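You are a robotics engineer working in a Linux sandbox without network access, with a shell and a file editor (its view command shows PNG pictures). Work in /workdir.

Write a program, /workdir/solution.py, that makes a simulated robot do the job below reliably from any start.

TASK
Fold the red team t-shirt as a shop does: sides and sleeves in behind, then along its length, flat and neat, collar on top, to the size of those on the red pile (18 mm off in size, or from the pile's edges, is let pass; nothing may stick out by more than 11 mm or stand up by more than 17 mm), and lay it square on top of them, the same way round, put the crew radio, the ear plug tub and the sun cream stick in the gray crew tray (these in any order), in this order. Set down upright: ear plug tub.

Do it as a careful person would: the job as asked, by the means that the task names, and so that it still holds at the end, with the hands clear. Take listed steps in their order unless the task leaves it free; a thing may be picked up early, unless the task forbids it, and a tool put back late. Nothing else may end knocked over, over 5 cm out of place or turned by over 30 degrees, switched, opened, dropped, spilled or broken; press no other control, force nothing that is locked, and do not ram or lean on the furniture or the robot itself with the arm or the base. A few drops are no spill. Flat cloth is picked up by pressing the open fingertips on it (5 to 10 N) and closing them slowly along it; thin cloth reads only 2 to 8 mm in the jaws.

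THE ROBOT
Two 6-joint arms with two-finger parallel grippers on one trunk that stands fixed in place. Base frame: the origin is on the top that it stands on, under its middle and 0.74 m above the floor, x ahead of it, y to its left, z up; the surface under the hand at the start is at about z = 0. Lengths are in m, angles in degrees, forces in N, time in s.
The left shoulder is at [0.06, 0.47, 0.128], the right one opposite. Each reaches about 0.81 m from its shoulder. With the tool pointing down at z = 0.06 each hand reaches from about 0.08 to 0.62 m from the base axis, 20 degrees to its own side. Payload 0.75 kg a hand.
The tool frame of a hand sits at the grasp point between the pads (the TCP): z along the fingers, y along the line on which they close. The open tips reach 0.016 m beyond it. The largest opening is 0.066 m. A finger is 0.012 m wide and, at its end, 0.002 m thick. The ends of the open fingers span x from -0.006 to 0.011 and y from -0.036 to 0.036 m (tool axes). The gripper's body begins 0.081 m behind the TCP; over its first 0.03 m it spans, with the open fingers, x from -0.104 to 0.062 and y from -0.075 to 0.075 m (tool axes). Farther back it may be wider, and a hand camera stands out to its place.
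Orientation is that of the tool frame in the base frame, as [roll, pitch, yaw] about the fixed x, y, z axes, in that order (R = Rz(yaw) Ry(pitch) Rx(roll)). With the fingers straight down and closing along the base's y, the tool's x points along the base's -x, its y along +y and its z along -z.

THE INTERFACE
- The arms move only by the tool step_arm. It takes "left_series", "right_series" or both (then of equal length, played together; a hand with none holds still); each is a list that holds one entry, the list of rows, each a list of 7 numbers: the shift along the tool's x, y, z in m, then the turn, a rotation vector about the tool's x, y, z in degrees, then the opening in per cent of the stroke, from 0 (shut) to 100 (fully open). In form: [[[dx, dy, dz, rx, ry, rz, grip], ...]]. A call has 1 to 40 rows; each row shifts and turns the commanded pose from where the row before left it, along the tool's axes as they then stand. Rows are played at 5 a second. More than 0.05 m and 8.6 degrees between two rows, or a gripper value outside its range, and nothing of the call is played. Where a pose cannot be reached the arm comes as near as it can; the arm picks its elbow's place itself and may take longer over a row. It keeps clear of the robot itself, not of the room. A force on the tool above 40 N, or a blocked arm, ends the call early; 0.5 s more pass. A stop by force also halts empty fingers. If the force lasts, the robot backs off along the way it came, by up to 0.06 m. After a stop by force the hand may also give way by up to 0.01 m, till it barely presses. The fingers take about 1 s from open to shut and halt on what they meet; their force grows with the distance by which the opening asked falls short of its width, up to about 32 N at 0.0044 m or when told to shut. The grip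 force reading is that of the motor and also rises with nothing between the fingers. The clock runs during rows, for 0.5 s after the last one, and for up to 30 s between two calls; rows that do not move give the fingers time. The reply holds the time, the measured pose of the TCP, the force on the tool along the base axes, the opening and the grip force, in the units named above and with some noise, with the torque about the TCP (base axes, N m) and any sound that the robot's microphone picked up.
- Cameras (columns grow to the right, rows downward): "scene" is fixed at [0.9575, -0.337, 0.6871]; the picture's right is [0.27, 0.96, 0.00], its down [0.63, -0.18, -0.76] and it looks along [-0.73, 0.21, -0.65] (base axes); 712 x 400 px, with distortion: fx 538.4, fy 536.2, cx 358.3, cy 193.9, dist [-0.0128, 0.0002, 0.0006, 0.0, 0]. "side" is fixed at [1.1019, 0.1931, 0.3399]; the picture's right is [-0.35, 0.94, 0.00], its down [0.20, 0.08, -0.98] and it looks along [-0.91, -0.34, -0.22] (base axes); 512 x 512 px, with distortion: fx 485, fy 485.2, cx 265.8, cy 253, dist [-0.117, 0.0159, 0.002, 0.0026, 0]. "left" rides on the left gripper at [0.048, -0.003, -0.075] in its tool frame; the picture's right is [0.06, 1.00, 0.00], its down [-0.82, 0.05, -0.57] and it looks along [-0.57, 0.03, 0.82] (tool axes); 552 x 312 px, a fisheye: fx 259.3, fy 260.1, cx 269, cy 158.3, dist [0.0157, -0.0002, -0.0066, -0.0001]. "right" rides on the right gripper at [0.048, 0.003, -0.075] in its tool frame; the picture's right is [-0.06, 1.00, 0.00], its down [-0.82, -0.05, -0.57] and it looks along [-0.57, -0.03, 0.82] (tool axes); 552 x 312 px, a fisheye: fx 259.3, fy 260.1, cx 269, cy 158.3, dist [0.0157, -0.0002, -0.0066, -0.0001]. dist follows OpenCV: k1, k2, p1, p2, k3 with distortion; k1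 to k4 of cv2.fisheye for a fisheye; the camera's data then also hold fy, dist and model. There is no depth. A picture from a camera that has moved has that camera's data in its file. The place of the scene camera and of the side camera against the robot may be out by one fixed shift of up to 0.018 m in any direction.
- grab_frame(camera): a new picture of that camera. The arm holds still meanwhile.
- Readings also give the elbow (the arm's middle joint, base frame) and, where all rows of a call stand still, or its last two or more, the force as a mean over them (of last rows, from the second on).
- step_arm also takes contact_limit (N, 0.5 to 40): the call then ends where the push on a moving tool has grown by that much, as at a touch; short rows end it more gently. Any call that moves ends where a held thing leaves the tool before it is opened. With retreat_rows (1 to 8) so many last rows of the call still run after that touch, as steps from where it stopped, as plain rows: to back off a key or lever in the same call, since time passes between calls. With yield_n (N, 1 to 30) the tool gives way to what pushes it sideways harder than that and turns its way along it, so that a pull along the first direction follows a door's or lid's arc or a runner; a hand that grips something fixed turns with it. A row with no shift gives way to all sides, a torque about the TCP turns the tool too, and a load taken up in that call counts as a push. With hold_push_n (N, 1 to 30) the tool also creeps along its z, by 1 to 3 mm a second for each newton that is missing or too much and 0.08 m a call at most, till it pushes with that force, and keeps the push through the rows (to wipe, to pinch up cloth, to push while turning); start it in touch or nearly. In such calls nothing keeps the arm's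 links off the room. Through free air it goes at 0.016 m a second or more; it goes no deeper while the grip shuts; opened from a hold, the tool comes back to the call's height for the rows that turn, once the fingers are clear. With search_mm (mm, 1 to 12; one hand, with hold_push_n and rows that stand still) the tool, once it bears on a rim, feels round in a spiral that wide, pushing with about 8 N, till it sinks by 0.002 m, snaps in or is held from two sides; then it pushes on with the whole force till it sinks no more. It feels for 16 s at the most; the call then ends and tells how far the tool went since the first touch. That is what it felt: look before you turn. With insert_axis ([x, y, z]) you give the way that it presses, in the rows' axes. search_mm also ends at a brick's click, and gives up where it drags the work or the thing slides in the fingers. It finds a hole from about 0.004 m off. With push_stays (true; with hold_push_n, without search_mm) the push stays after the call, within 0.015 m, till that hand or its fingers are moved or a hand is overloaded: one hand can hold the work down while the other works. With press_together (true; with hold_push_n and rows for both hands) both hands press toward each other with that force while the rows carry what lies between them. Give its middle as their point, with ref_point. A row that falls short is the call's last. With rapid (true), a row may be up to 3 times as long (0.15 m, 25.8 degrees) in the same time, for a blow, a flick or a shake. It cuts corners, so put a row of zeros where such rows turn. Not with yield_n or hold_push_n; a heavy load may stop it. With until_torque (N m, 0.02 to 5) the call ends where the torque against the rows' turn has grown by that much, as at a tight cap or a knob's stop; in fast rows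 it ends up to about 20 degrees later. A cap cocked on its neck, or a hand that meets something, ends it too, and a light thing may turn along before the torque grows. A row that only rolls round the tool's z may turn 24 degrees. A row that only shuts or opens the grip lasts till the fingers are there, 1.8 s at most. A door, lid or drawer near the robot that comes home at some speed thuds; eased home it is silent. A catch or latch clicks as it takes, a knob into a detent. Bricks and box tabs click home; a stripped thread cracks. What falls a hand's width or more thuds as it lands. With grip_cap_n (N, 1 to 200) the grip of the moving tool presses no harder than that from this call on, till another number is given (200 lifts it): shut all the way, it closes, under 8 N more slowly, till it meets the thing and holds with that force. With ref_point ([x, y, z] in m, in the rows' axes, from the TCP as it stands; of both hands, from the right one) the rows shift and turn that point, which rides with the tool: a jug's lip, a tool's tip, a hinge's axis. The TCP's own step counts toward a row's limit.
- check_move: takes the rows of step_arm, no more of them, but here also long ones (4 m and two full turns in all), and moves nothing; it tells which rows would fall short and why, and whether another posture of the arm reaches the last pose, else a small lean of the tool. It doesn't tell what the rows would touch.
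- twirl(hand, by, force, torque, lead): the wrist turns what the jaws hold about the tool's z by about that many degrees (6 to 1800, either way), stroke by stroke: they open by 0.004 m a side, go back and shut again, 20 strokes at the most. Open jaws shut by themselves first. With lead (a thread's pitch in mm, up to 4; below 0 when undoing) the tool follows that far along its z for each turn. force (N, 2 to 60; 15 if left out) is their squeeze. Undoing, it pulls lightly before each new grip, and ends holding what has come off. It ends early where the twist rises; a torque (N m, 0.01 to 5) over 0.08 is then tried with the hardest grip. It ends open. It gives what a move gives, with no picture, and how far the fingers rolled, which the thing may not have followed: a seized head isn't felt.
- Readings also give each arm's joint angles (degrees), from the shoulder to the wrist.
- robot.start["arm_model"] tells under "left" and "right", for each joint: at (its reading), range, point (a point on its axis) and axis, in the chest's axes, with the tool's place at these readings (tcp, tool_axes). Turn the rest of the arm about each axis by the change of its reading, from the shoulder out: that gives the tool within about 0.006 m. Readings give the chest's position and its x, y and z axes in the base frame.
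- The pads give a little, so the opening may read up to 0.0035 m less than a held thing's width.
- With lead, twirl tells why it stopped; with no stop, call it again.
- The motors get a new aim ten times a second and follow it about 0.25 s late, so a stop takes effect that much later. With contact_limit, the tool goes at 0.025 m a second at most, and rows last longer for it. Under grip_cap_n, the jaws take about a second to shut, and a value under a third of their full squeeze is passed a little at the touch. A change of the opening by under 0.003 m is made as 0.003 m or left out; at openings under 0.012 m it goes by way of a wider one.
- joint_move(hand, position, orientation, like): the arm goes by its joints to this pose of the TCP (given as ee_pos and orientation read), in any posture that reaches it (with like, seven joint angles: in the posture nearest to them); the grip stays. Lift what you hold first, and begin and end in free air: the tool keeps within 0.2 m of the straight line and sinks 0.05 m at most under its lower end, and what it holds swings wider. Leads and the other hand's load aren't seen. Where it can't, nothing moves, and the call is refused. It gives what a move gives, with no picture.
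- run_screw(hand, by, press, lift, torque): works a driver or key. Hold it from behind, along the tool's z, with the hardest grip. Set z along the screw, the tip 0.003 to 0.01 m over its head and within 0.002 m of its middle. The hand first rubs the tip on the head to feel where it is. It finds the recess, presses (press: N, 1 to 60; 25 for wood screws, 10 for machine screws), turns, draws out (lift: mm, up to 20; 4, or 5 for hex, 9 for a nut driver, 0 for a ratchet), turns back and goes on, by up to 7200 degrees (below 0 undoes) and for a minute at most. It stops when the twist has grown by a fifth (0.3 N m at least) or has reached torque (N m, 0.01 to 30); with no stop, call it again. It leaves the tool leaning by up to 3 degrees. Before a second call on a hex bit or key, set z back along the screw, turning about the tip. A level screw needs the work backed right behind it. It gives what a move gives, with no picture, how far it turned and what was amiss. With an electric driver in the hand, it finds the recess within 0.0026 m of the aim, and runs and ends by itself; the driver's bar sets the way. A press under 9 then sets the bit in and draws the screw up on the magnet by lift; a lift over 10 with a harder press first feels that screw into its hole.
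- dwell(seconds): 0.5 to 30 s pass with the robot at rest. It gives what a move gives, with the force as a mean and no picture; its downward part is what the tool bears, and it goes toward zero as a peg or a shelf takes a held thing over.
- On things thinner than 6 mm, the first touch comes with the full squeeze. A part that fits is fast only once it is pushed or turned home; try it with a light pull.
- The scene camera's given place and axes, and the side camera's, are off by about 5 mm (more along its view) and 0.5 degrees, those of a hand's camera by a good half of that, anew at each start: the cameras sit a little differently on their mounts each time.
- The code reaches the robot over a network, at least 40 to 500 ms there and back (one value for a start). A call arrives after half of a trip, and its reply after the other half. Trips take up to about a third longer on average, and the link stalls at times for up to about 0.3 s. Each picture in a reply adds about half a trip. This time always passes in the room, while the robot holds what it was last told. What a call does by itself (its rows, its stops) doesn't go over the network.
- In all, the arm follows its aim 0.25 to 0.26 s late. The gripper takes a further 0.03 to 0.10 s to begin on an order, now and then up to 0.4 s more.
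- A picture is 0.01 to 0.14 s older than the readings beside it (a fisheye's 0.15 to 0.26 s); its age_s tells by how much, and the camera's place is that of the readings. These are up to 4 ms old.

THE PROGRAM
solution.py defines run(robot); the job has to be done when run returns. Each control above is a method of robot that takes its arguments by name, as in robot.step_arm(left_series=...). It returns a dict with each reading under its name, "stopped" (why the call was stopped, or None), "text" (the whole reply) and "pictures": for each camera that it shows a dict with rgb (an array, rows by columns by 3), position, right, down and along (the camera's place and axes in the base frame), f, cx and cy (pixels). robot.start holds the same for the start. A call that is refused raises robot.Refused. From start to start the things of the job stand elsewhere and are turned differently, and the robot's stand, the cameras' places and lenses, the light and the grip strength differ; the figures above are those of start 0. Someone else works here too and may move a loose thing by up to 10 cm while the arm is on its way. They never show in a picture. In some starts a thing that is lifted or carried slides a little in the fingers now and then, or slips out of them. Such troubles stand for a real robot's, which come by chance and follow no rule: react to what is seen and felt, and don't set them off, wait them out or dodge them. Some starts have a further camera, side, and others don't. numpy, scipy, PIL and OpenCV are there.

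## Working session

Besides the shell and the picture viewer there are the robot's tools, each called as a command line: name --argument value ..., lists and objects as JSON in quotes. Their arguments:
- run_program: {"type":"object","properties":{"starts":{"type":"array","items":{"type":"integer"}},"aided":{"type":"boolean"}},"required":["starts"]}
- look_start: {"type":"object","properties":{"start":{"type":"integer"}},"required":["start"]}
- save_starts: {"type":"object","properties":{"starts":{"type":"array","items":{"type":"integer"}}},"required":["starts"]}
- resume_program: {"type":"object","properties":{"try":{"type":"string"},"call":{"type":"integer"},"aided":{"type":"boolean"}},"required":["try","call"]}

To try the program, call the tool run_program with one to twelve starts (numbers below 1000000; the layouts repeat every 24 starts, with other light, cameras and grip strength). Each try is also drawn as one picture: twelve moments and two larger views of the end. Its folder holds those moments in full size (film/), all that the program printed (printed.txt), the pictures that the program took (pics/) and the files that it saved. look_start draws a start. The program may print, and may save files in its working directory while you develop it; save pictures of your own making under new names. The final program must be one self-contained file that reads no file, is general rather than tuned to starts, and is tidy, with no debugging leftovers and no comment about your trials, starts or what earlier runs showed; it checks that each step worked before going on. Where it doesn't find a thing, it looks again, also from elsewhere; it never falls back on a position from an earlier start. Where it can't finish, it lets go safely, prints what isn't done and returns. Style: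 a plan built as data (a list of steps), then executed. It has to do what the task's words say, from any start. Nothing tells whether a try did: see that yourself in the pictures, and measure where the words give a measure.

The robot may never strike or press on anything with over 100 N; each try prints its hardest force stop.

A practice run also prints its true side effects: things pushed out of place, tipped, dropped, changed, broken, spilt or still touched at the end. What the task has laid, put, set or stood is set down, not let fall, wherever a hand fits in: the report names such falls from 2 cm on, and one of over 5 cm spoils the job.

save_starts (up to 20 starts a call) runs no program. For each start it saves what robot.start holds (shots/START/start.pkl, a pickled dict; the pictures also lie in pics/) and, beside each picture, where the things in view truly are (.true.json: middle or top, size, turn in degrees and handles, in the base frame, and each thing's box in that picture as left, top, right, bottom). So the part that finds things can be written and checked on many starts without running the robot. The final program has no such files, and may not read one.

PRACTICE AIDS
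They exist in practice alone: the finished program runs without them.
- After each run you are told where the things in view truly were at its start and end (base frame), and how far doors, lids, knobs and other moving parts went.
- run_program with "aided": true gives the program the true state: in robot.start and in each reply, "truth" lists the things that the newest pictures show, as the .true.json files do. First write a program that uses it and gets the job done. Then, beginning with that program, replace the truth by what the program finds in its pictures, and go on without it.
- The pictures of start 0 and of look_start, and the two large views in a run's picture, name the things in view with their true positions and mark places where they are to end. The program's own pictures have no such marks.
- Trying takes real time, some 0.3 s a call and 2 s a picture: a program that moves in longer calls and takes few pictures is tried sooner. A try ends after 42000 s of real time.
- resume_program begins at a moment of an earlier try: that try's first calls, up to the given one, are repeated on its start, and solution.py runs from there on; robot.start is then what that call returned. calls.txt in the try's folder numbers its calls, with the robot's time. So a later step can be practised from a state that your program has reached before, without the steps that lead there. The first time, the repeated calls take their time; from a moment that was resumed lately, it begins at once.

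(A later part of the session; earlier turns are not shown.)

```bash
cd /workdir && ls src dev && wc -l src/*
```

```text
dev:
a1.py
a10.py
a11.py
a12.py
a13.py
a14.py
a15.py
a2.py
a3.pkl
a3.py
a4.py
a5.py
a6.py
a7.py
a8.py
a9.py
b.sh
cam.py
dbg.py
dry.py
dv.py
e1.py
e10.py
e11.py
e12.py
e13.py
e14.py
e15.py
e16.py
e17.py
e18.py
e19.py
e2.py
e20.py
e21.py
e22.py
e23.py
e24.py
e25.py
e26.py
e27.py
e28.py
e29.py
e3.py
e30.py
e31.py
e32.py
e4.py
e5.py
e6.py
e7.py
e8.py
e9.py
feas.py
fold_common.py
go.sh
kin.py
lib0.py
mont.py
off.py
pileo.py
pv.py
runner.py
sv.py
truth.py
two.py

src:
00_head.py
10_geometry.py
20_arm.py
30_vision.py
40_calibrate.py
50_fold.py
60_pile.py
70_tray.py
80_plan.py
90_run.py
   17 src/00_head.py
   73 src/10_geometry.py
  192 src/20_arm.py
  206 src/30_vision.py
  162 src/40_calibrate.py
  112 src/50_fold.py
  167 src/60_pile.py
  215 src/70_tray.py
   32 src/80_plan.py
   24 src/90_run.py
 1200 total
```

```bash
cd /workdir && cat src/00_head.py src/10_geometry.py src/20_arm.py
```

```text
"""Fold the team t-shirt, lay it on the pile and put the crew's things in the tray."""
from collections import namedtuple
from dataclasses import astuple, dataclass, field, replace

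import cv2
import numpy as np
from scipy import ndimage, optimize
from scipy.spatial.transform import Rotation

HANDS = ("left", "right")
UP = np.array([0.0, 0.0, 1.0])


class Failed(Exception):
    """A step did not work."""


# ---------------------------------------------------------------- geometry

def turn(vector):
    """Rotation matrix of a rotation vector in degrees."""
    return cv2.Rodrigues(np.radians(np.asarray(vector, float)))[0]


def turn_of(matrix):
    """Rotation vector in degrees of a rotation matrix."""
    return Rotation.from_matrix(matrix).as_rotvec(degrees=True)


def heading(yaw):
    """Level unit vector that points yaw degrees to the left of straight ahead."""
    return np.array([np.cos(np.radians(yaw)), np.sin(np.radians(yaw)), 0.0])


def unit(vector):
    return vector / (np.linalg.norm(vector, axis=-1, keepdims=True) + 1e-12)


def tool_axes(yaw=0.0, lean=0.0, roll=0.0):
    """Fingers down and the camera facing yaw; the tips lean ahead of it and roll to its left."""
    return turn(UP * yaw) @ turn([roll, 0, 0]) @ turn([0, -lean, 0]) @ np.diag([-1.0, 1.0, -1.0])


@dataclass
class Frame:
    """A place and a direction on the table: u runs along yaw, v to its left."""
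    x: float
    y: float
    yaw: float

    def at(self, u, v, z=0.0):
        return np.array([self.x, self.y, z]) + u * heading(self.yaw) + v * heading(self.yaw + 90)

    def to_table(self, points):
        return np.asarray(points) @ turn(UP * self.yaw)[:2, :2].T + [self.x, self.y]

    def to_own(self, points):
        return (np.asarray(points)[..., :2] - [self.x, self.y]) @ turn(UP * self.yaw)[:2, :2]


def side_distances(points, polygon):
    """The distance from each point to each side of a polygon."""
    sides = np.roll(polygon, -1, 0) - polygon
    offsets = points[:, None] - polygon[None]
    along = np.clip((offsets * sides).sum(-1) / ((sides ** 2).sum(-1) + 1e-12), 0, 1)
    return np.linalg.norm(offsets - along[..., None] * sides, axis=-1)


def points_along(polygon, count=100):
    """Evenly spaced points round a polygon."""
    closed = np.vstack([polygon, polygon[:1]])
    way = np.r_[0, np.cumsum(np.linalg.norm(np.diff(closed, axis=0), axis=1))]
    return np.stack([np.interp(np.arange(count) * way[-1] / count, way, column) for column in closed.T], 1)


def robust_fit(residuals_for, start, spread, scales):
    """Gauss-Newton fit with a Cauchy loss, held to start by a prior of the given spread.

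    residuals_for(x) pairs up the data at x and returns the residual function for these pairs.
    """
    x, spread = np.array(start, float), np.asarray(spread, float)
    for scale in scales:
        residuals = residuals_for(x)
        r = residuals(x)
        jacobian = np.stack([(residuals(x + step) - r) * 1e3 for step in np.diag(spread * 1e-3)], 1)
        weighted = jacobian.T / (1 + (r / scale) ** 2) / max(scale, 1.0) ** 2
        x -= spread * np.linalg.solve(weighted @ jacobian + np.eye(len(x)), weighted @ r + (x - start) / spread)
    return x, residuals_for(x)(x)


# ---------------------------------------------------------------- arms

UPPER_ARM, ELBOW_OFFSET, FOREARM, HAND = 0.306, 11.31, 0.300, 0.200
TIP = 0.016                     # fingertips beyond the TCP
STROKE = 0.066
WRIST_REACH = 0.590             # from the shoulder, short of a stretched arm
ROW_TIME, ROW_SHIFT, ROW_TURN, ROWS_PER_CALL = 0.2, 0.049, 8.4, 40
TRAVEL = 0.22                   # speed through free air

# Where a hand is to be: the point between the fingertips, the tool's axes, the opening.
Pose = namedtuple("Pose", "tip axes opening", defaults=(None, None, None))


class Arm:
    """One arm: its kinematics, the errors of its readings, and the sag and friction of its joints."""

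    # Joint offsets (degrees), shift of the base, shift and turn of the camera on its mount.
    ERROR_SPREAD = np.array([0.7, 0.4, 0.5, 2, 2, 4, 0.005, 0.002, 0.002, 0.002, 0.002, 0.002, 0.3, 0.3, 0.3])

    def __init__(self, name):
        self.name = name
        self.side = 1 if name == "left" else -1
        self.shoulder = np.array([0.06, 0.47 * self.side, 0.128])
        self.rest_pose = Pose(np.array([0.24, 0.36 * self.side, 0.24]), tool_axes(), STROKE)
        self.errors = np.zeros(len(self.ERROR_SPREAD))
        self.aim = None             # the TCP pose that the robot was last told
        self.pose = None            # the true pose that this aim is meant to give
        self.trend = np.zeros(6)    # the way in which each joint last moved, -1 to 1

    def forward(self, q):
        """TCP and tool axes for joint angles in degrees."""
        waist = turn(UP * q[0])
        forearm = waist @ turn([0, q[1] + q[2], 0])
        axes = forearm @ turn(UP * q[3]) @ turn([0, q[4], 0]) @ turn(UP * q[5])
        upper = waist @ turn([0, q[1] + ELBOW_OFFSET, 0])
        return self.shoulder + UPPER_ARM * upper[:, 2] + FOREARM * forearm[:, 2] + HAND * axes[:, 2], axes

    def inverse(self, tcp, axes):
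        wrist = tcp - HAND * axes[:, 2] - self.shoulder
        bend = np.arccos(np.clip((wrist @ wrist - UPPER_ARM ** 2 - FOREARM ** 2) / (2 * UPPER_ARM * FOREARM), -1, 1))
        upper = (np.arctan2(np.hypot(*wrist[:2]), wrist[2])
                 - np.arctan2(FOREARM * np.sin(bend), UPPER_ARM + FOREARM * np.cos(bend)))
        waist, upper, bend = np.degrees([np.arctan2(wrist[1], wrist[0]), upper, bend])
        m = (turn(UP * waist) @ turn([0, upper + bend, 0])).T @ axes
        wrist_angles = np.arctan2(m[1, 2], m[0, 2]), np.arccos(np.clip(m[2, 2], -1, 1)), np.arctan2(m[2, 1], -m[2, 0])
        return np.array([waist, upper - ELBOW_OFFSET, bend + ELBOW_OFFSET, *np.degrees(wrist_angles)])

    def read(self, reply):
        """TCP and tool axes as the motors tell them."""
        return (np.array(reply[self.name + "_ee_pos"]),
                Rotation.from_euler("xyz", reply[self.name + "_orientation"], degrees=True).as_matrix())

    def true_tcp(self, q, errors=None):
        errors = self.errors if errors is None else errors
        tcp, axes = self.forward(q + errors[:6])
        return tcp + errors[6:9], axes

    def true_pose(self, reply):
        tcp, axes = self.true_tcp(self.inverse(*self.read(reply)))
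        return Pose(tcp + TIP * axes[:, 2], axes, reply[self.name + "_width"])

    def joints_for(self, pose):
        return self.inverse(pose.tip - TIP * pose.axes[:, 2] - self.errors[6:9], pose.axes) - self.errors[:6]

    def stretch(self, tip, axes):
        return np.linalg.norm(tip - (TIP + HAND) * axes[:, 2] - self.errors[6:9] - self.shoulder)

    def within_reach(self, pose):
        """The pose, tilted about the fingertips just as far as it takes to reach it."""
        axes, outward = pose.axes, unit(pose.tip - self.shoulder)
        for _ in range(360):
            if self.stretch(pose.tip, axes) <= WRIST_REACH:
                return pose._replace(axes=axes)
            axes = turn(0.25 * unit(np.cross(axes[:, 2], outward))) @ axes
        raise Failed(f"the {self.name} hand cannot reach {np.round(pose.tip, 2)}")

    def lean_to_reach(self, tip, yaw):
        """The least lean with which the fingertips get to tip."""
        return next((lean for lean in range(45) if self.stretch(tip, tool_axes(yaw, lean)) < WRIST_REACH - 0.004), 45)

    def aim_for(self, q):
        """The TCP pose to command so that the joints come to rest at q despite sag and friction."""
        upper, forearm = np.sin(np.radians([q[1] + ELBOW_OFFSET, q[1] + q[2]]))
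        direction = self.forward(q)[1][:, 2]
        ahead, aside = direction @ heading(q[0]), direction @ heading(q[0] + 90)
        sag = np.array([0, 0.16 + 0.8 * upper + 0.63 * forearm + 0.18 * ahead, 0.28 * forearm + 0.2 * ahead,
                        -0.45 * aside * forearm, 0, 0])
        friction = np.array([0.07, 0.12 + 0.5 * abs(sag[1]), 0.28 + 0.3 * abs(sag[2]), 0.13, 0.18, 0.14])
        return self.forward(q - sag + friction * self.trend)

    def row_to(self, pose):
        """The step_arm row that leads to pose; the arm's state is carried on to it."""
        q = self.joints_for(pose)
        self.trend = np.clip(self.trend + (q - self.joints_for(self.pose)) / 0.1, -1, 1)
        tcp, axes = self.aim_for(q)
        shift, rotation = self.aim[1].T @ (tcp - self.aim[0]), turn_of(self.aim[1].T @ axes)
        shift *= min(1.0, ROW_SHIFT / (np.linalg.norm(shift) + 1e-12))
        rotation *= min(1.0, ROW_TURN / (np.linalg.norm(rotation) + 1e-12))
        self.aim, self.pose = (self.aim[0] + self.aim[1] @ shift, self.aim[1] @ turn(rotation)), pose
        return [float(value) for value in (*shift, *rotation, np.clip(100 * pose.opening / STROKE, 0, 100))]


def between(a, b, share):
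    return Pose(a.tip + share * (b.tip - a.tip), a.axes @ turn(share * turn_of(a.axes.T @ b.axes)), b.opening)


class Rig:
    """The robot, moved by true fingertip poses in the base frame."""

    def __init__(self, robot):
        self.robot = robot
        self.reply = robot.start
        self.arms = {name: Arm(name) for name in HANDS}
        self.scene_errors = np.zeros(6)
        for arm in self.arms.values():
            self.resume_from_reading(arm)

    def resume_from_reading(self, arm):
        opening = arm.pose.opening if arm.pose else self.width(arm.name)
        arm.trend = np.zeros(6)
        arm.aim = arm.aim_for(arm.inverse(*arm.read(self.reply)))
        arm.pose = arm.true_pose(self.reply)._replace(opening=opening)

    def where(self, hand):
        return self.arms[hand].true_pose(self.reply)

    def width(self, hand):
        return self.reply[hand + "_width"]

    def jump(self, hand, pose):
        """Go through free air by the joints, which also makes the commanded pose known exactly."""
        arm = self.arms[hand]
        joints = arm.joints_for(pose)
        tcp, axes = arm.forward(joints)
        angles = Rotation.from_matrix(axes).as_euler("xyz", degrees=True)
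        try:
            self.reply = self.robot.joint_move(hand=hand, position=tcp.tolist(), orientation=angles.tolist(),
                                               like=np.insert(joints, 2, 0).tolist())
        except self.robot.Refused:
            return self.move({hand: [pose._replace(opening=None)]}, speed=TRAVEL)
        arm.aim, arm.pose, arm.trend = (tcp, axes), pose._replace(opening=arm.pose.opening), np.zeros(6)
        if self.reply["stopped"]:
            self.resume_from_reading(arm)
            raise Failed(f"the {hand} arm was stopped: {self.reply['stopped']}")

    def route(self, ways, speed=0.15, turn_speed=35.0, rest=0, start=None):
        """One pose a row for each hand, straight from way point to way point, the hands in step.

        What a way point leaves out stays as it was.
        """
        rows = {hand: [start[hand][-1] if start else self.arms[hand].pose] for hand in ways}
        for points in zip(*ways.values()):
            legs = {hand: (rows[hand][-1], Pose(*(old if new is None else new
                                                  for old, new in zip(rows[hand][-1], point))))
                    for hand, point in zip(ways, points)}
            seconds = max(max(np.linalg.norm(b.tip - a.tip) / speed,
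                              np.linalg.norm(turn_of(a.axes.T @ b.axes)) / turn_speed) for a, b in legs.values())
            count = max(1, int(np.ceil(seconds / ROW_TIME - 0.01)))
            for hand, (a, b) in legs.items():
                rows[hand] += [between(a, b, (i + 1) / count) for i in range(count)]
        return {hand: (start[hand] if start else []) + poses[1:] + poses[-1:] * rest for hand, poses in rows.items()}

    def play(self, rows, **options):
        """Play one pose a row. Returns why the robot stopped, or None."""
        rows = {hand: [self.arms[hand].within_reach(pose) for pose in poses] for hand, poses in rows.items()}
        for first in range(0, len(next(iter(rows.values()))), ROWS_PER_CALL):
            series = {hand + "_series": [[self.arms[hand].row_to(pose) for pose in poses[first:first + ROWS_PER_CALL]]]
                      for hand, poses in rows.items()}
            self.reply = self.robot.step_arm(**series, **options)
            stopped = self.reply["stopped"] or ("out of reach" if "out of reach" in self.reply["text"] else None)
            if stopped:
                for hand in rows:
                    self.resume_from_reading(self.arms[hand])
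                return stopped
        return None

    def run(self, rows, **options):
        stopped = self.play(rows, **options)
        if stopped:
            raise Failed(f"the move ended early: {stopped}")

    def move(self, ways, **pace):
        self.run(self.route(ways, **pace))

    def park(self, hands=HANDS):
        self.move({hand: [self.arms[hand].rest_pose] for hand in hands}, speed=TRAVEL)

    def look(self, camera):
        picture = self.robot.grab_frame(camera=camera)["pictures"][camera]
        return View(self, camera, picture)
```

```bash
cd /workdir && cat src/50_fold.py src/60_pile.py
```

```text
# ---------------------------------------------------------------- folding

FOLDED_LENGTH = 0.245
FOLD_LINE = 0.097               # of a side fold from the shirt's axis; the folds spread a little afterwards
STRIP_Y = 0.035                 # where both hands reach the folded shirt well
CREEP = 0.016                   # how far a fold ends beyond the fingertips that laid it
CLOTH_IN_JAWS = 0.002


def in_turn(points):
    """Way points that name both hands' poses, as one way for each hand."""
    return {hand: [point[hand] for point in points] for hand in points[0]}


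def closing(pose, sink=0.0):
    """Rows that shut the fingers slowly. The hand stirs a little, so that no row waits for the fingers."""
    rows = [pose._replace(opening=opening) for opening in np.arange(pose.opening - 0.007, 0.0125, -0.007)]
    rows = [row._replace(tip=row.tip - sink * UP * (i + 1) / len(rows)) for i, row in enumerate(rows)]
    return rows + [rows[-1]._replace(opening=0, tip=rows[-1].tip + 0.0002 * (-1) ** i * UP) for i in range(4)]


def check_held(rig, least=CLOTH_IN_JAWS):
    for hand in HANDS:
        if rig.width(hand) < least:
            raise Failed(f"the {hand} hand has lost the shirt")


def pinch(rig, grips, opening):
    """Press the open fingertips on the cloth and close them slowly along it, harder if that brings up nothing."""
    rig.move({hand: [Pose(grip.tip + 0.10 * UP, grip.axes, opening)] for hand, grip in grips.items()}, speed=TRAVEL)
    for depth in (0.008, 0.012, 0.017):
        rig.move({hand: [Pose(grip.tip + 0.022 * UP, None, opening)] for hand, grip in grips.items()}, speed=0.2, rest=1)
        rows = rig.route({hand: [Pose(grip.tip - depth * UP)] for hand, grip in grips.items()}, speed=0.05, rest=1)
        rows = {hand: poses + closing(poses[-1]) for hand, poses in rows.items()}
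        rig.run(rig.route({hand: [Pose(grip.tip + 0.008 * UP)] for hand, grip in grips.items()}, speed=0.05, rest=1, start=rows))
        grips = {hand: grip for hand, grip in grips.items() if rig.width(hand) < CLOTH_IN_JAWS}
        if not grips:
            return
    raise Failed("the cloth does not come up between the fingers")


def leave_fold(rig, outward):
    """Let go of a fold that has been laid down, away from the cloth."""
    rig.move({hand: [Pose(arm.pose.tip + away * outward + rise * UP, None, opening)
                     for away, rise, opening in ((0.004, 0, 0.019), (0.012, 0, 0.026), (0.022, 0.006, None),
                                                 (0.03, 0.03, None), (0.025, 0.12, None))]
              for hand, arm in rig.arms.items()}, speed=0.12)
    rig.park()


def fold_side(job, side):
    """Lift the fold line at shoulder and hem till side and sleeve hang, then lay the line outward over them."""
    rig, shirt, frame = job.rig, job.shirt, job.shirt.frame
    shoulder_u, hem_u = 0.055, SHIRT_LENGTH - 0.039
    line = np.full(2, FOLD_LINE)
    if -side in shirt.edges:
        line += np.clip(FOLD_LINE + 0.003 - shirt.edge(-side, [shoulder_u, hem_u]), -0.008, 0.008)
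        drag = side * (STRIP_Y - frame.y) - CREEP
    else:
        drag = -side * frame.y
    drag = max(drag, 0.005)
    flap = [SLEEVE_HALF_WIDTH, BODY_HALF_WIDTH] - line
    height, travel = flap + [0.012, 0.03], flap + [0.022, 0.06]
    hands = HANDS[::-side]      # at the shoulder, at the hem
    spots = [frame.at(u, side * v, CLOTH_Z) for u, v in zip((shoulder_u, hem_u), line)]
    leans = [rig.arms[hand].lean_to_reach(spot, frame.yaw) for hand, spot in zip(hands, spots)]

    def taut(inward, z, slack, roll):
        """Both hands, with the fold line stretched between them."""
        v = side * (line - inward)
        run = np.sqrt((hem_u - shoulder_u + 0.003) ** 2 - (v[1] - v[0]) ** 2 - (z[1] - z[0]) ** 2)
        tilt, yaw = np.degrees(np.arctan2([z[0] - z[1], v[1] - v[0]], run)) + [0, frame.yaw]
        return {hands[0]: Pose(frame.at(hem_u + slack - run, v[0], z[0]), tool_axes(yaw, leans[0] - tilt)),
                hands[1]: Pose(frame.at(hem_u + slack, v[1], z[1]), tool_axes(yaw, leans[1] - tilt / 2, -side * roll))}

    pinch(rig, {hand: Pose(spot, tool_axes(frame.yaw, lean)) for hand, spot, lean in zip(hands, spots, leans)}, 0.036)
    up = [taut((travel - drag) * share ** 1.6, 0.011 + (height - 0.011) * share, 0.005 * share, 30 * share)
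          for share in (0.2, 0.45, 0.72, 1)]
    down = [taut(travel * (1 - out) - drag, height + (0.013 - height) * sunk, 0.005 * (1 - out), 30 * min(1, 2.4 - 2 * out))
            for out, sunk in ((0.12, 0.14), (0.4, 0.62), (0.6, 0.76), (0.8, 0.88), (1, 1))]
    rig.move(in_turn(up), speed=0.17, rest=1)
    check_held(rig)
    rig.move(in_turn(down), speed=0.15)
    check_held(rig)
    leave_fold(rig, heading(frame.yaw + side * 90))
    moved = Frame(*frame.at(0, side * (drag + CREEP))[:2], frame.yaw)
    find_shirt(job, replace(shirt, frame=moved, edges={**shirt.edges, side: np.linspace(*line, 3) + 0.003}))


# The stroke that gathers the lower half under the upper one: the fold's way along the shirt, and its height.
GATHERING_STROKE = [(-0.012, 0.04), (-0.06, 0.09), (-0.13, 0.115), (-0.21, 0.12), (-0.13, 0.115), (-0.05, 0.08),
                    (-0.005, 0.035), (0.006, 0.02)]


def across(rig, shirt, frame, along, z, spread=0.0):
    """Both hands on a line across the shirt, each near its side and closing along the shirt."""
    return {hand: Pose(frame.at(along, arm.side * (shirt.edge(arm.side, FOLDED_LENGTH) - 0.026 + spread), z),
                       tool_axes(frame.yaw - 90 * arm.side, 25)) for hand, arm in rig.arms.items()}


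def fold_length(job):
    """Lift the shirt across its middle, draw the lower half in behind the upper one and lay the fold down again."""
    rig, shirt, frame = job.rig, job.shirt, job.shirt.frame
    pinch(rig, across(rig, shirt, frame, FOLDED_LENGTH, CLOTH_Z + 0.002), 0.04)
    rig.move(in_turn([across(rig, shirt, frame, FOLDED_LENGTH + along, z, 0.002) for along, z in GATHERING_STROKE]), speed=0.17)
    check_held(rig)
    leave_fold(rig, heading(frame.yaw))
    moved = Frame(*frame.at(0.01, 0)[:2], frame.yaw)
    edges = {side: shirt.edge(side, np.linspace(SHOULDER_U, FOLDED_LENGTH, 3)) + 0.002 for side in shirt.edges}
    find_shirt(job, Shirt(moved, FOLDED_LENGTH, edges))


# ---------------------------------------------------------------- the pile
# The pile stands where only the left hand reaches. It is pushed to where both do, and back afterwards.

PILE_OUTLINE = prism([(-0.111, 0.094), (-0.088, 0.104), (0.02, 0.104), (0.110, 0.093), (0.116, 0.02), (0.106, -0.096),
                      (-0.04, -0.105), (-0.090, -0.104), (-0.100, -0.089), (-0.119, -0.089)], 0.008, 0.031)
PILE_HEIGHT = 0.041
PILE_GAP = 0.025                # left between the shirt's fold and the pile
# A face to push on: the way in which that moves the pile, and how far from its middle the fingertips then are.
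Face = namedtuple("Face", "way depth")
LEFT_FACE, RIGHT_FACE, NEAR_FACE = Face(-96, 0.101), Face(91, 0.101), Face(-2, 0.118)
PUSH_STATIONS = 10
TURNING_ARM = 0.013             # a push this far beside the middle bends the pile's way by 1/m
PUSH_TILTS = [(22, 0), (22, 18), (22, -18), (38, 0), (22, 36), (22, -36), (36, 22), (36, -22)]     # lean, roll
PILE_LOOKS = [(0.26, 0.45, 0.28, 0), (0.28, 0.28, 0.28, -10), (0.32, 0.58, 0.26, 10)]


def look_over(rig, frame):
    """A picture from the left hand with all of the pile in it."""
    way = frame.at(0, 0) - rig.arms["left"].shoulder
    yaw, far = np.degrees(np.arctan2(way[1], way[0])), np.clip(np.hypot(*way[:2]) - 0.36, 0, 0.25)
    tip = frame.at(0, 0, 0.28 - 0.12 * far) - (0.08 + 0.36 * far) * heading(yaw)
    return look_from(rig, {"left": Pose(tip, tool_axes(yaw, 92 * far - 15), STROKE)})


def find_pile(job):
    """Look down on the pile where it is thought to be, or else search for it."""
    rig, outline = job.rig, job.pile_outline
    taken = [] if job.shirt.level else [job.shirt.outline()]
    for look in [None] * bool(job.pile) + PILE_LOOKS:
        guess = job.pile
        if look:
            views = look_from(rig, {"left": Pose(np.array(look[:3]), tool_axes(look[3], -10), STROKE)})
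            guess, score = match_outline(views, RED, outline, range(-45, 46, 5), taken)
            if score < 0.45:
                continue
        fit = fit_place(look_over(rig, guess), RED, outline, guess)
        if fit.seen > 0.6:
            job.pile = fit.values
            return job.pile
    raise Failed("the pile is not to be seen")


def note_pile(job):
    job.pile_home = find_pile(job)
    job.rig.park(["left"])


def pushed_along(pile, face, length, bends):
    """The frames of the pile under a push on one face, with the way's bend (1/m) going from one value to another."""
    share = np.linspace(0, 1, PUSH_STATIONS + 1)
    yaws = pile.yaw + np.degrees(length * (bends[0] * share + (bends[1] - bends[0]) * share ** 2 / 2))
    way = np.radians((yaws[1:] + yaws[:-1]) / 2 + face.way)
    x, y = np.cumsum(np.c_[[pile.x, pile.y], np.stack([np.cos(way), np.sin(way)]) * length / PUSH_STATIONS], 1)
    return [Frame(*values) for values in zip(x, y, yaws)]


def plan_push(pile, face, cost):
    """The push (length, first and last bend) whose frames have the least cost."""
    def effort(push):
        return cost(pushed_along(pile, face, push[0], push[1:])) + push[0] * (1 + (push[1:] ** 2).sum() / 4)

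    starts = [np.array([length, first, last]) for length in np.arange(0.02, 0.55, 0.04)
              for first in range(-4, 5, 2) for last in range(-4, 5, 2)]
    best = optimize.minimize(effort, min(starts, key=effort), bounds=[(0, 0.55), (-4, 4), (-4, 4)], method="Nelder-Mead")
    return best.x


def push_pile(job, face, push, most):
    """Push the pile with the shut fingertips, by no more than most, and look where it has got to."""
    rig, (length, first, last) = job.rig, push
    share = min(1, most / max(length, 0.001))
    length, last = share * length, first + share * (last - first)
    stations = list(zip(pushed_along(job.pile, face, length, (first, last)), np.linspace(first, last, PUSH_STATIONS + 1)))

    def at_face(station, tilt, gap=0.0, z=0.006):
        pile, bend = station
        yaw = pile.yaw + face.way
        tip = pile.at(0, 0, z) - (face.depth + gap) * heading(yaw) - TURNING_ARM * bend * heading(yaw + 90)
        return Pose(tip, tool_axes(yaw, *tilt), 0)

    def reached(hand, tilt):
        poses = [at_face(stations[0], tilt, 0.025)] + [at_face(station, tilt) for station in stations[1:]]
        return np.cumprod([rig.arms[hand].stretch(pose.tip, pose.axes) < WRIST_REACH for pose in poses]).sum()

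    hand, tilt = max(((hand, tilt) for hand in HANDS for tilt in PUSH_TILTS), key=lambda choice: reached(*choice))
    stations = stations[:reached(hand, tilt)]
    if len(stations) < 2:
        raise Failed("no hand reaches the side of the pile")
    if hand == "right":
        rig.park(["left"])
    rig.move({hand: [at_face(stations[0], tilt, 0.03, 0.13), at_face(stations[0], tilt, 0.025)]}, speed=0.2)
    rig.move({hand: [at_face(station, tilt) for station in stations]}, speed=0.08, rest=1)
    rig.move({hand: [at_face(stations[-1], tilt, 0.025, 0.012), at_face(stations[-1], tilt, 0.035, 0.13)]}, speed=0.2)
    if hand == "right":
        rig.park(["right"])
    job.pile = stations[-1][0]
    find_pile(job)


def off_by(pile, goal, along, aside, turned):
    """The squares of how far the pile is from a goal, each in units of what may pass."""
    return ((np.r_[goal.to_own(pile.at(0, 0)), pile.yaw - goal.yaw] / [along, aside, turned]) ** 2).sum()


def fetch_pile(job):
    """Push the pile round the gathered shirt till it stands in line with it, just beyond its fold."""
    shirt = job.shirt
    job.pile_home = find_pile(job)
    goal = Frame(*shirt.frame.at(shirt.length + PILE_GAP + 0.118, 0)[:2], shirt.frame.yaw)
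    keep_clear = points_along(shirt.outline()[:, :2], 40)

    def crowding(frames):
        room = min((np.abs(pile.to_own(keep_clear)) - [0.118, 0.105]).max(1).min() for pile in frames[2::2])
        return (max(0, 0.018 - room) / 0.003) ** 2

    def toward(goal, *passes):
        return lambda frames: off_by(frames[-1], goal, *passes) + crowding(frames)

    corner = Frame(*goal.at(0.012, 0.29)[:2], goal.yaw + 8)
    for _ in range(12):
        along, aside = goal.to_own(job.pile.at(0, 0))
        if off_by(job.pile, goal, 0.025, 0.009, 5) < 1:
            return job.rig.park(["left"])
        if aside > 0.32:
            face, cost = LEFT_FACE, toward(corner, 0.04, 0.005, 4)
        elif aside > 0.23 and along < -0.005:
            face, cost = NEAR_FACE, toward(corner, 0.005, 0.03, 3)
        else:
            face, cost = LEFT_FACE if aside > 0 else RIGHT_FACE, toward(goal, 0.012, 0.004, 2)
        push_pile(job, face, plan_push(job.pile, face, cost), 0.13)
    raise Failed("the pile does not get in line with the shirt")


# The fold's way onto the pile: along the pile from its middle, and the height.
LAYING_STROKE = [(-0.145, 0.06), (-0.125, 0.11), (-0.08, 0.13), (0.0, 0.14), (0.055, 0.145), (0.085, 0.11), (0.104, 0.06)]


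def lay_on_pile(job):
    """Draw the fold up over the pile to its far edge. The near edge smooths out the lower half."""
    rig, pile = job.rig, job.pile
    shirt = find_shirt(job, job.shirt)
    pinch(rig, across(rig, shirt, shirt.frame, shirt.length - 0.014, CLOTH_Z + 0.004), 0.04)
    rig.move(in_turn([across(rig, shirt, pile, along, z, 0.002) for along, z in LAYING_STROKE]), speed=0.12)
    check_held(rig)
    leave_fold(rig, heading(pile.yaw))
    job.shirt = replace(shirt, frame=Frame(*pile.at(0.118 - shirt.length, 0)[:2], pile.yaw), level=PILE_HEIGHT)
    fit = fit_shirt(look_over(rig, pile), job.shirt)
    job.shirt = fit.values
    corners = pile.to_own(job.shirt.outline())
    if fit.seen < 0.5 or np.abs(np.r_[corners.max(0), -corners.min(0)] - [0.122, 0.1075] * 2).max() > 0.018:
        raise Failed("the shirt does not lie square on the pile")


def return_pile(job):
    home = job.pile_home
    if job.shirt.level:
        job.pile_outline = np.c_[job.pile.to_own(job.shirt.outline()), job.shirt.outline()[:, 2:]]
    for _ in range(9):
        push = plan_push(job.pile, RIGHT_FACE, lambda frames: off_by(frames[-1], home, 0.01, 0.01, 5))
        if push[0] < 0.008:
            break
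        push_pile(job, RIGHT_FACE, push, 0.14)
    job.rig.park(["left"])
    if np.hypot(job.pile.x - home.x, job.pile.y - home.y) > 0.04 or abs(job.pile.yaw - home.yaw) > 25:
        raise Failed("the pile is not back in its place")
```

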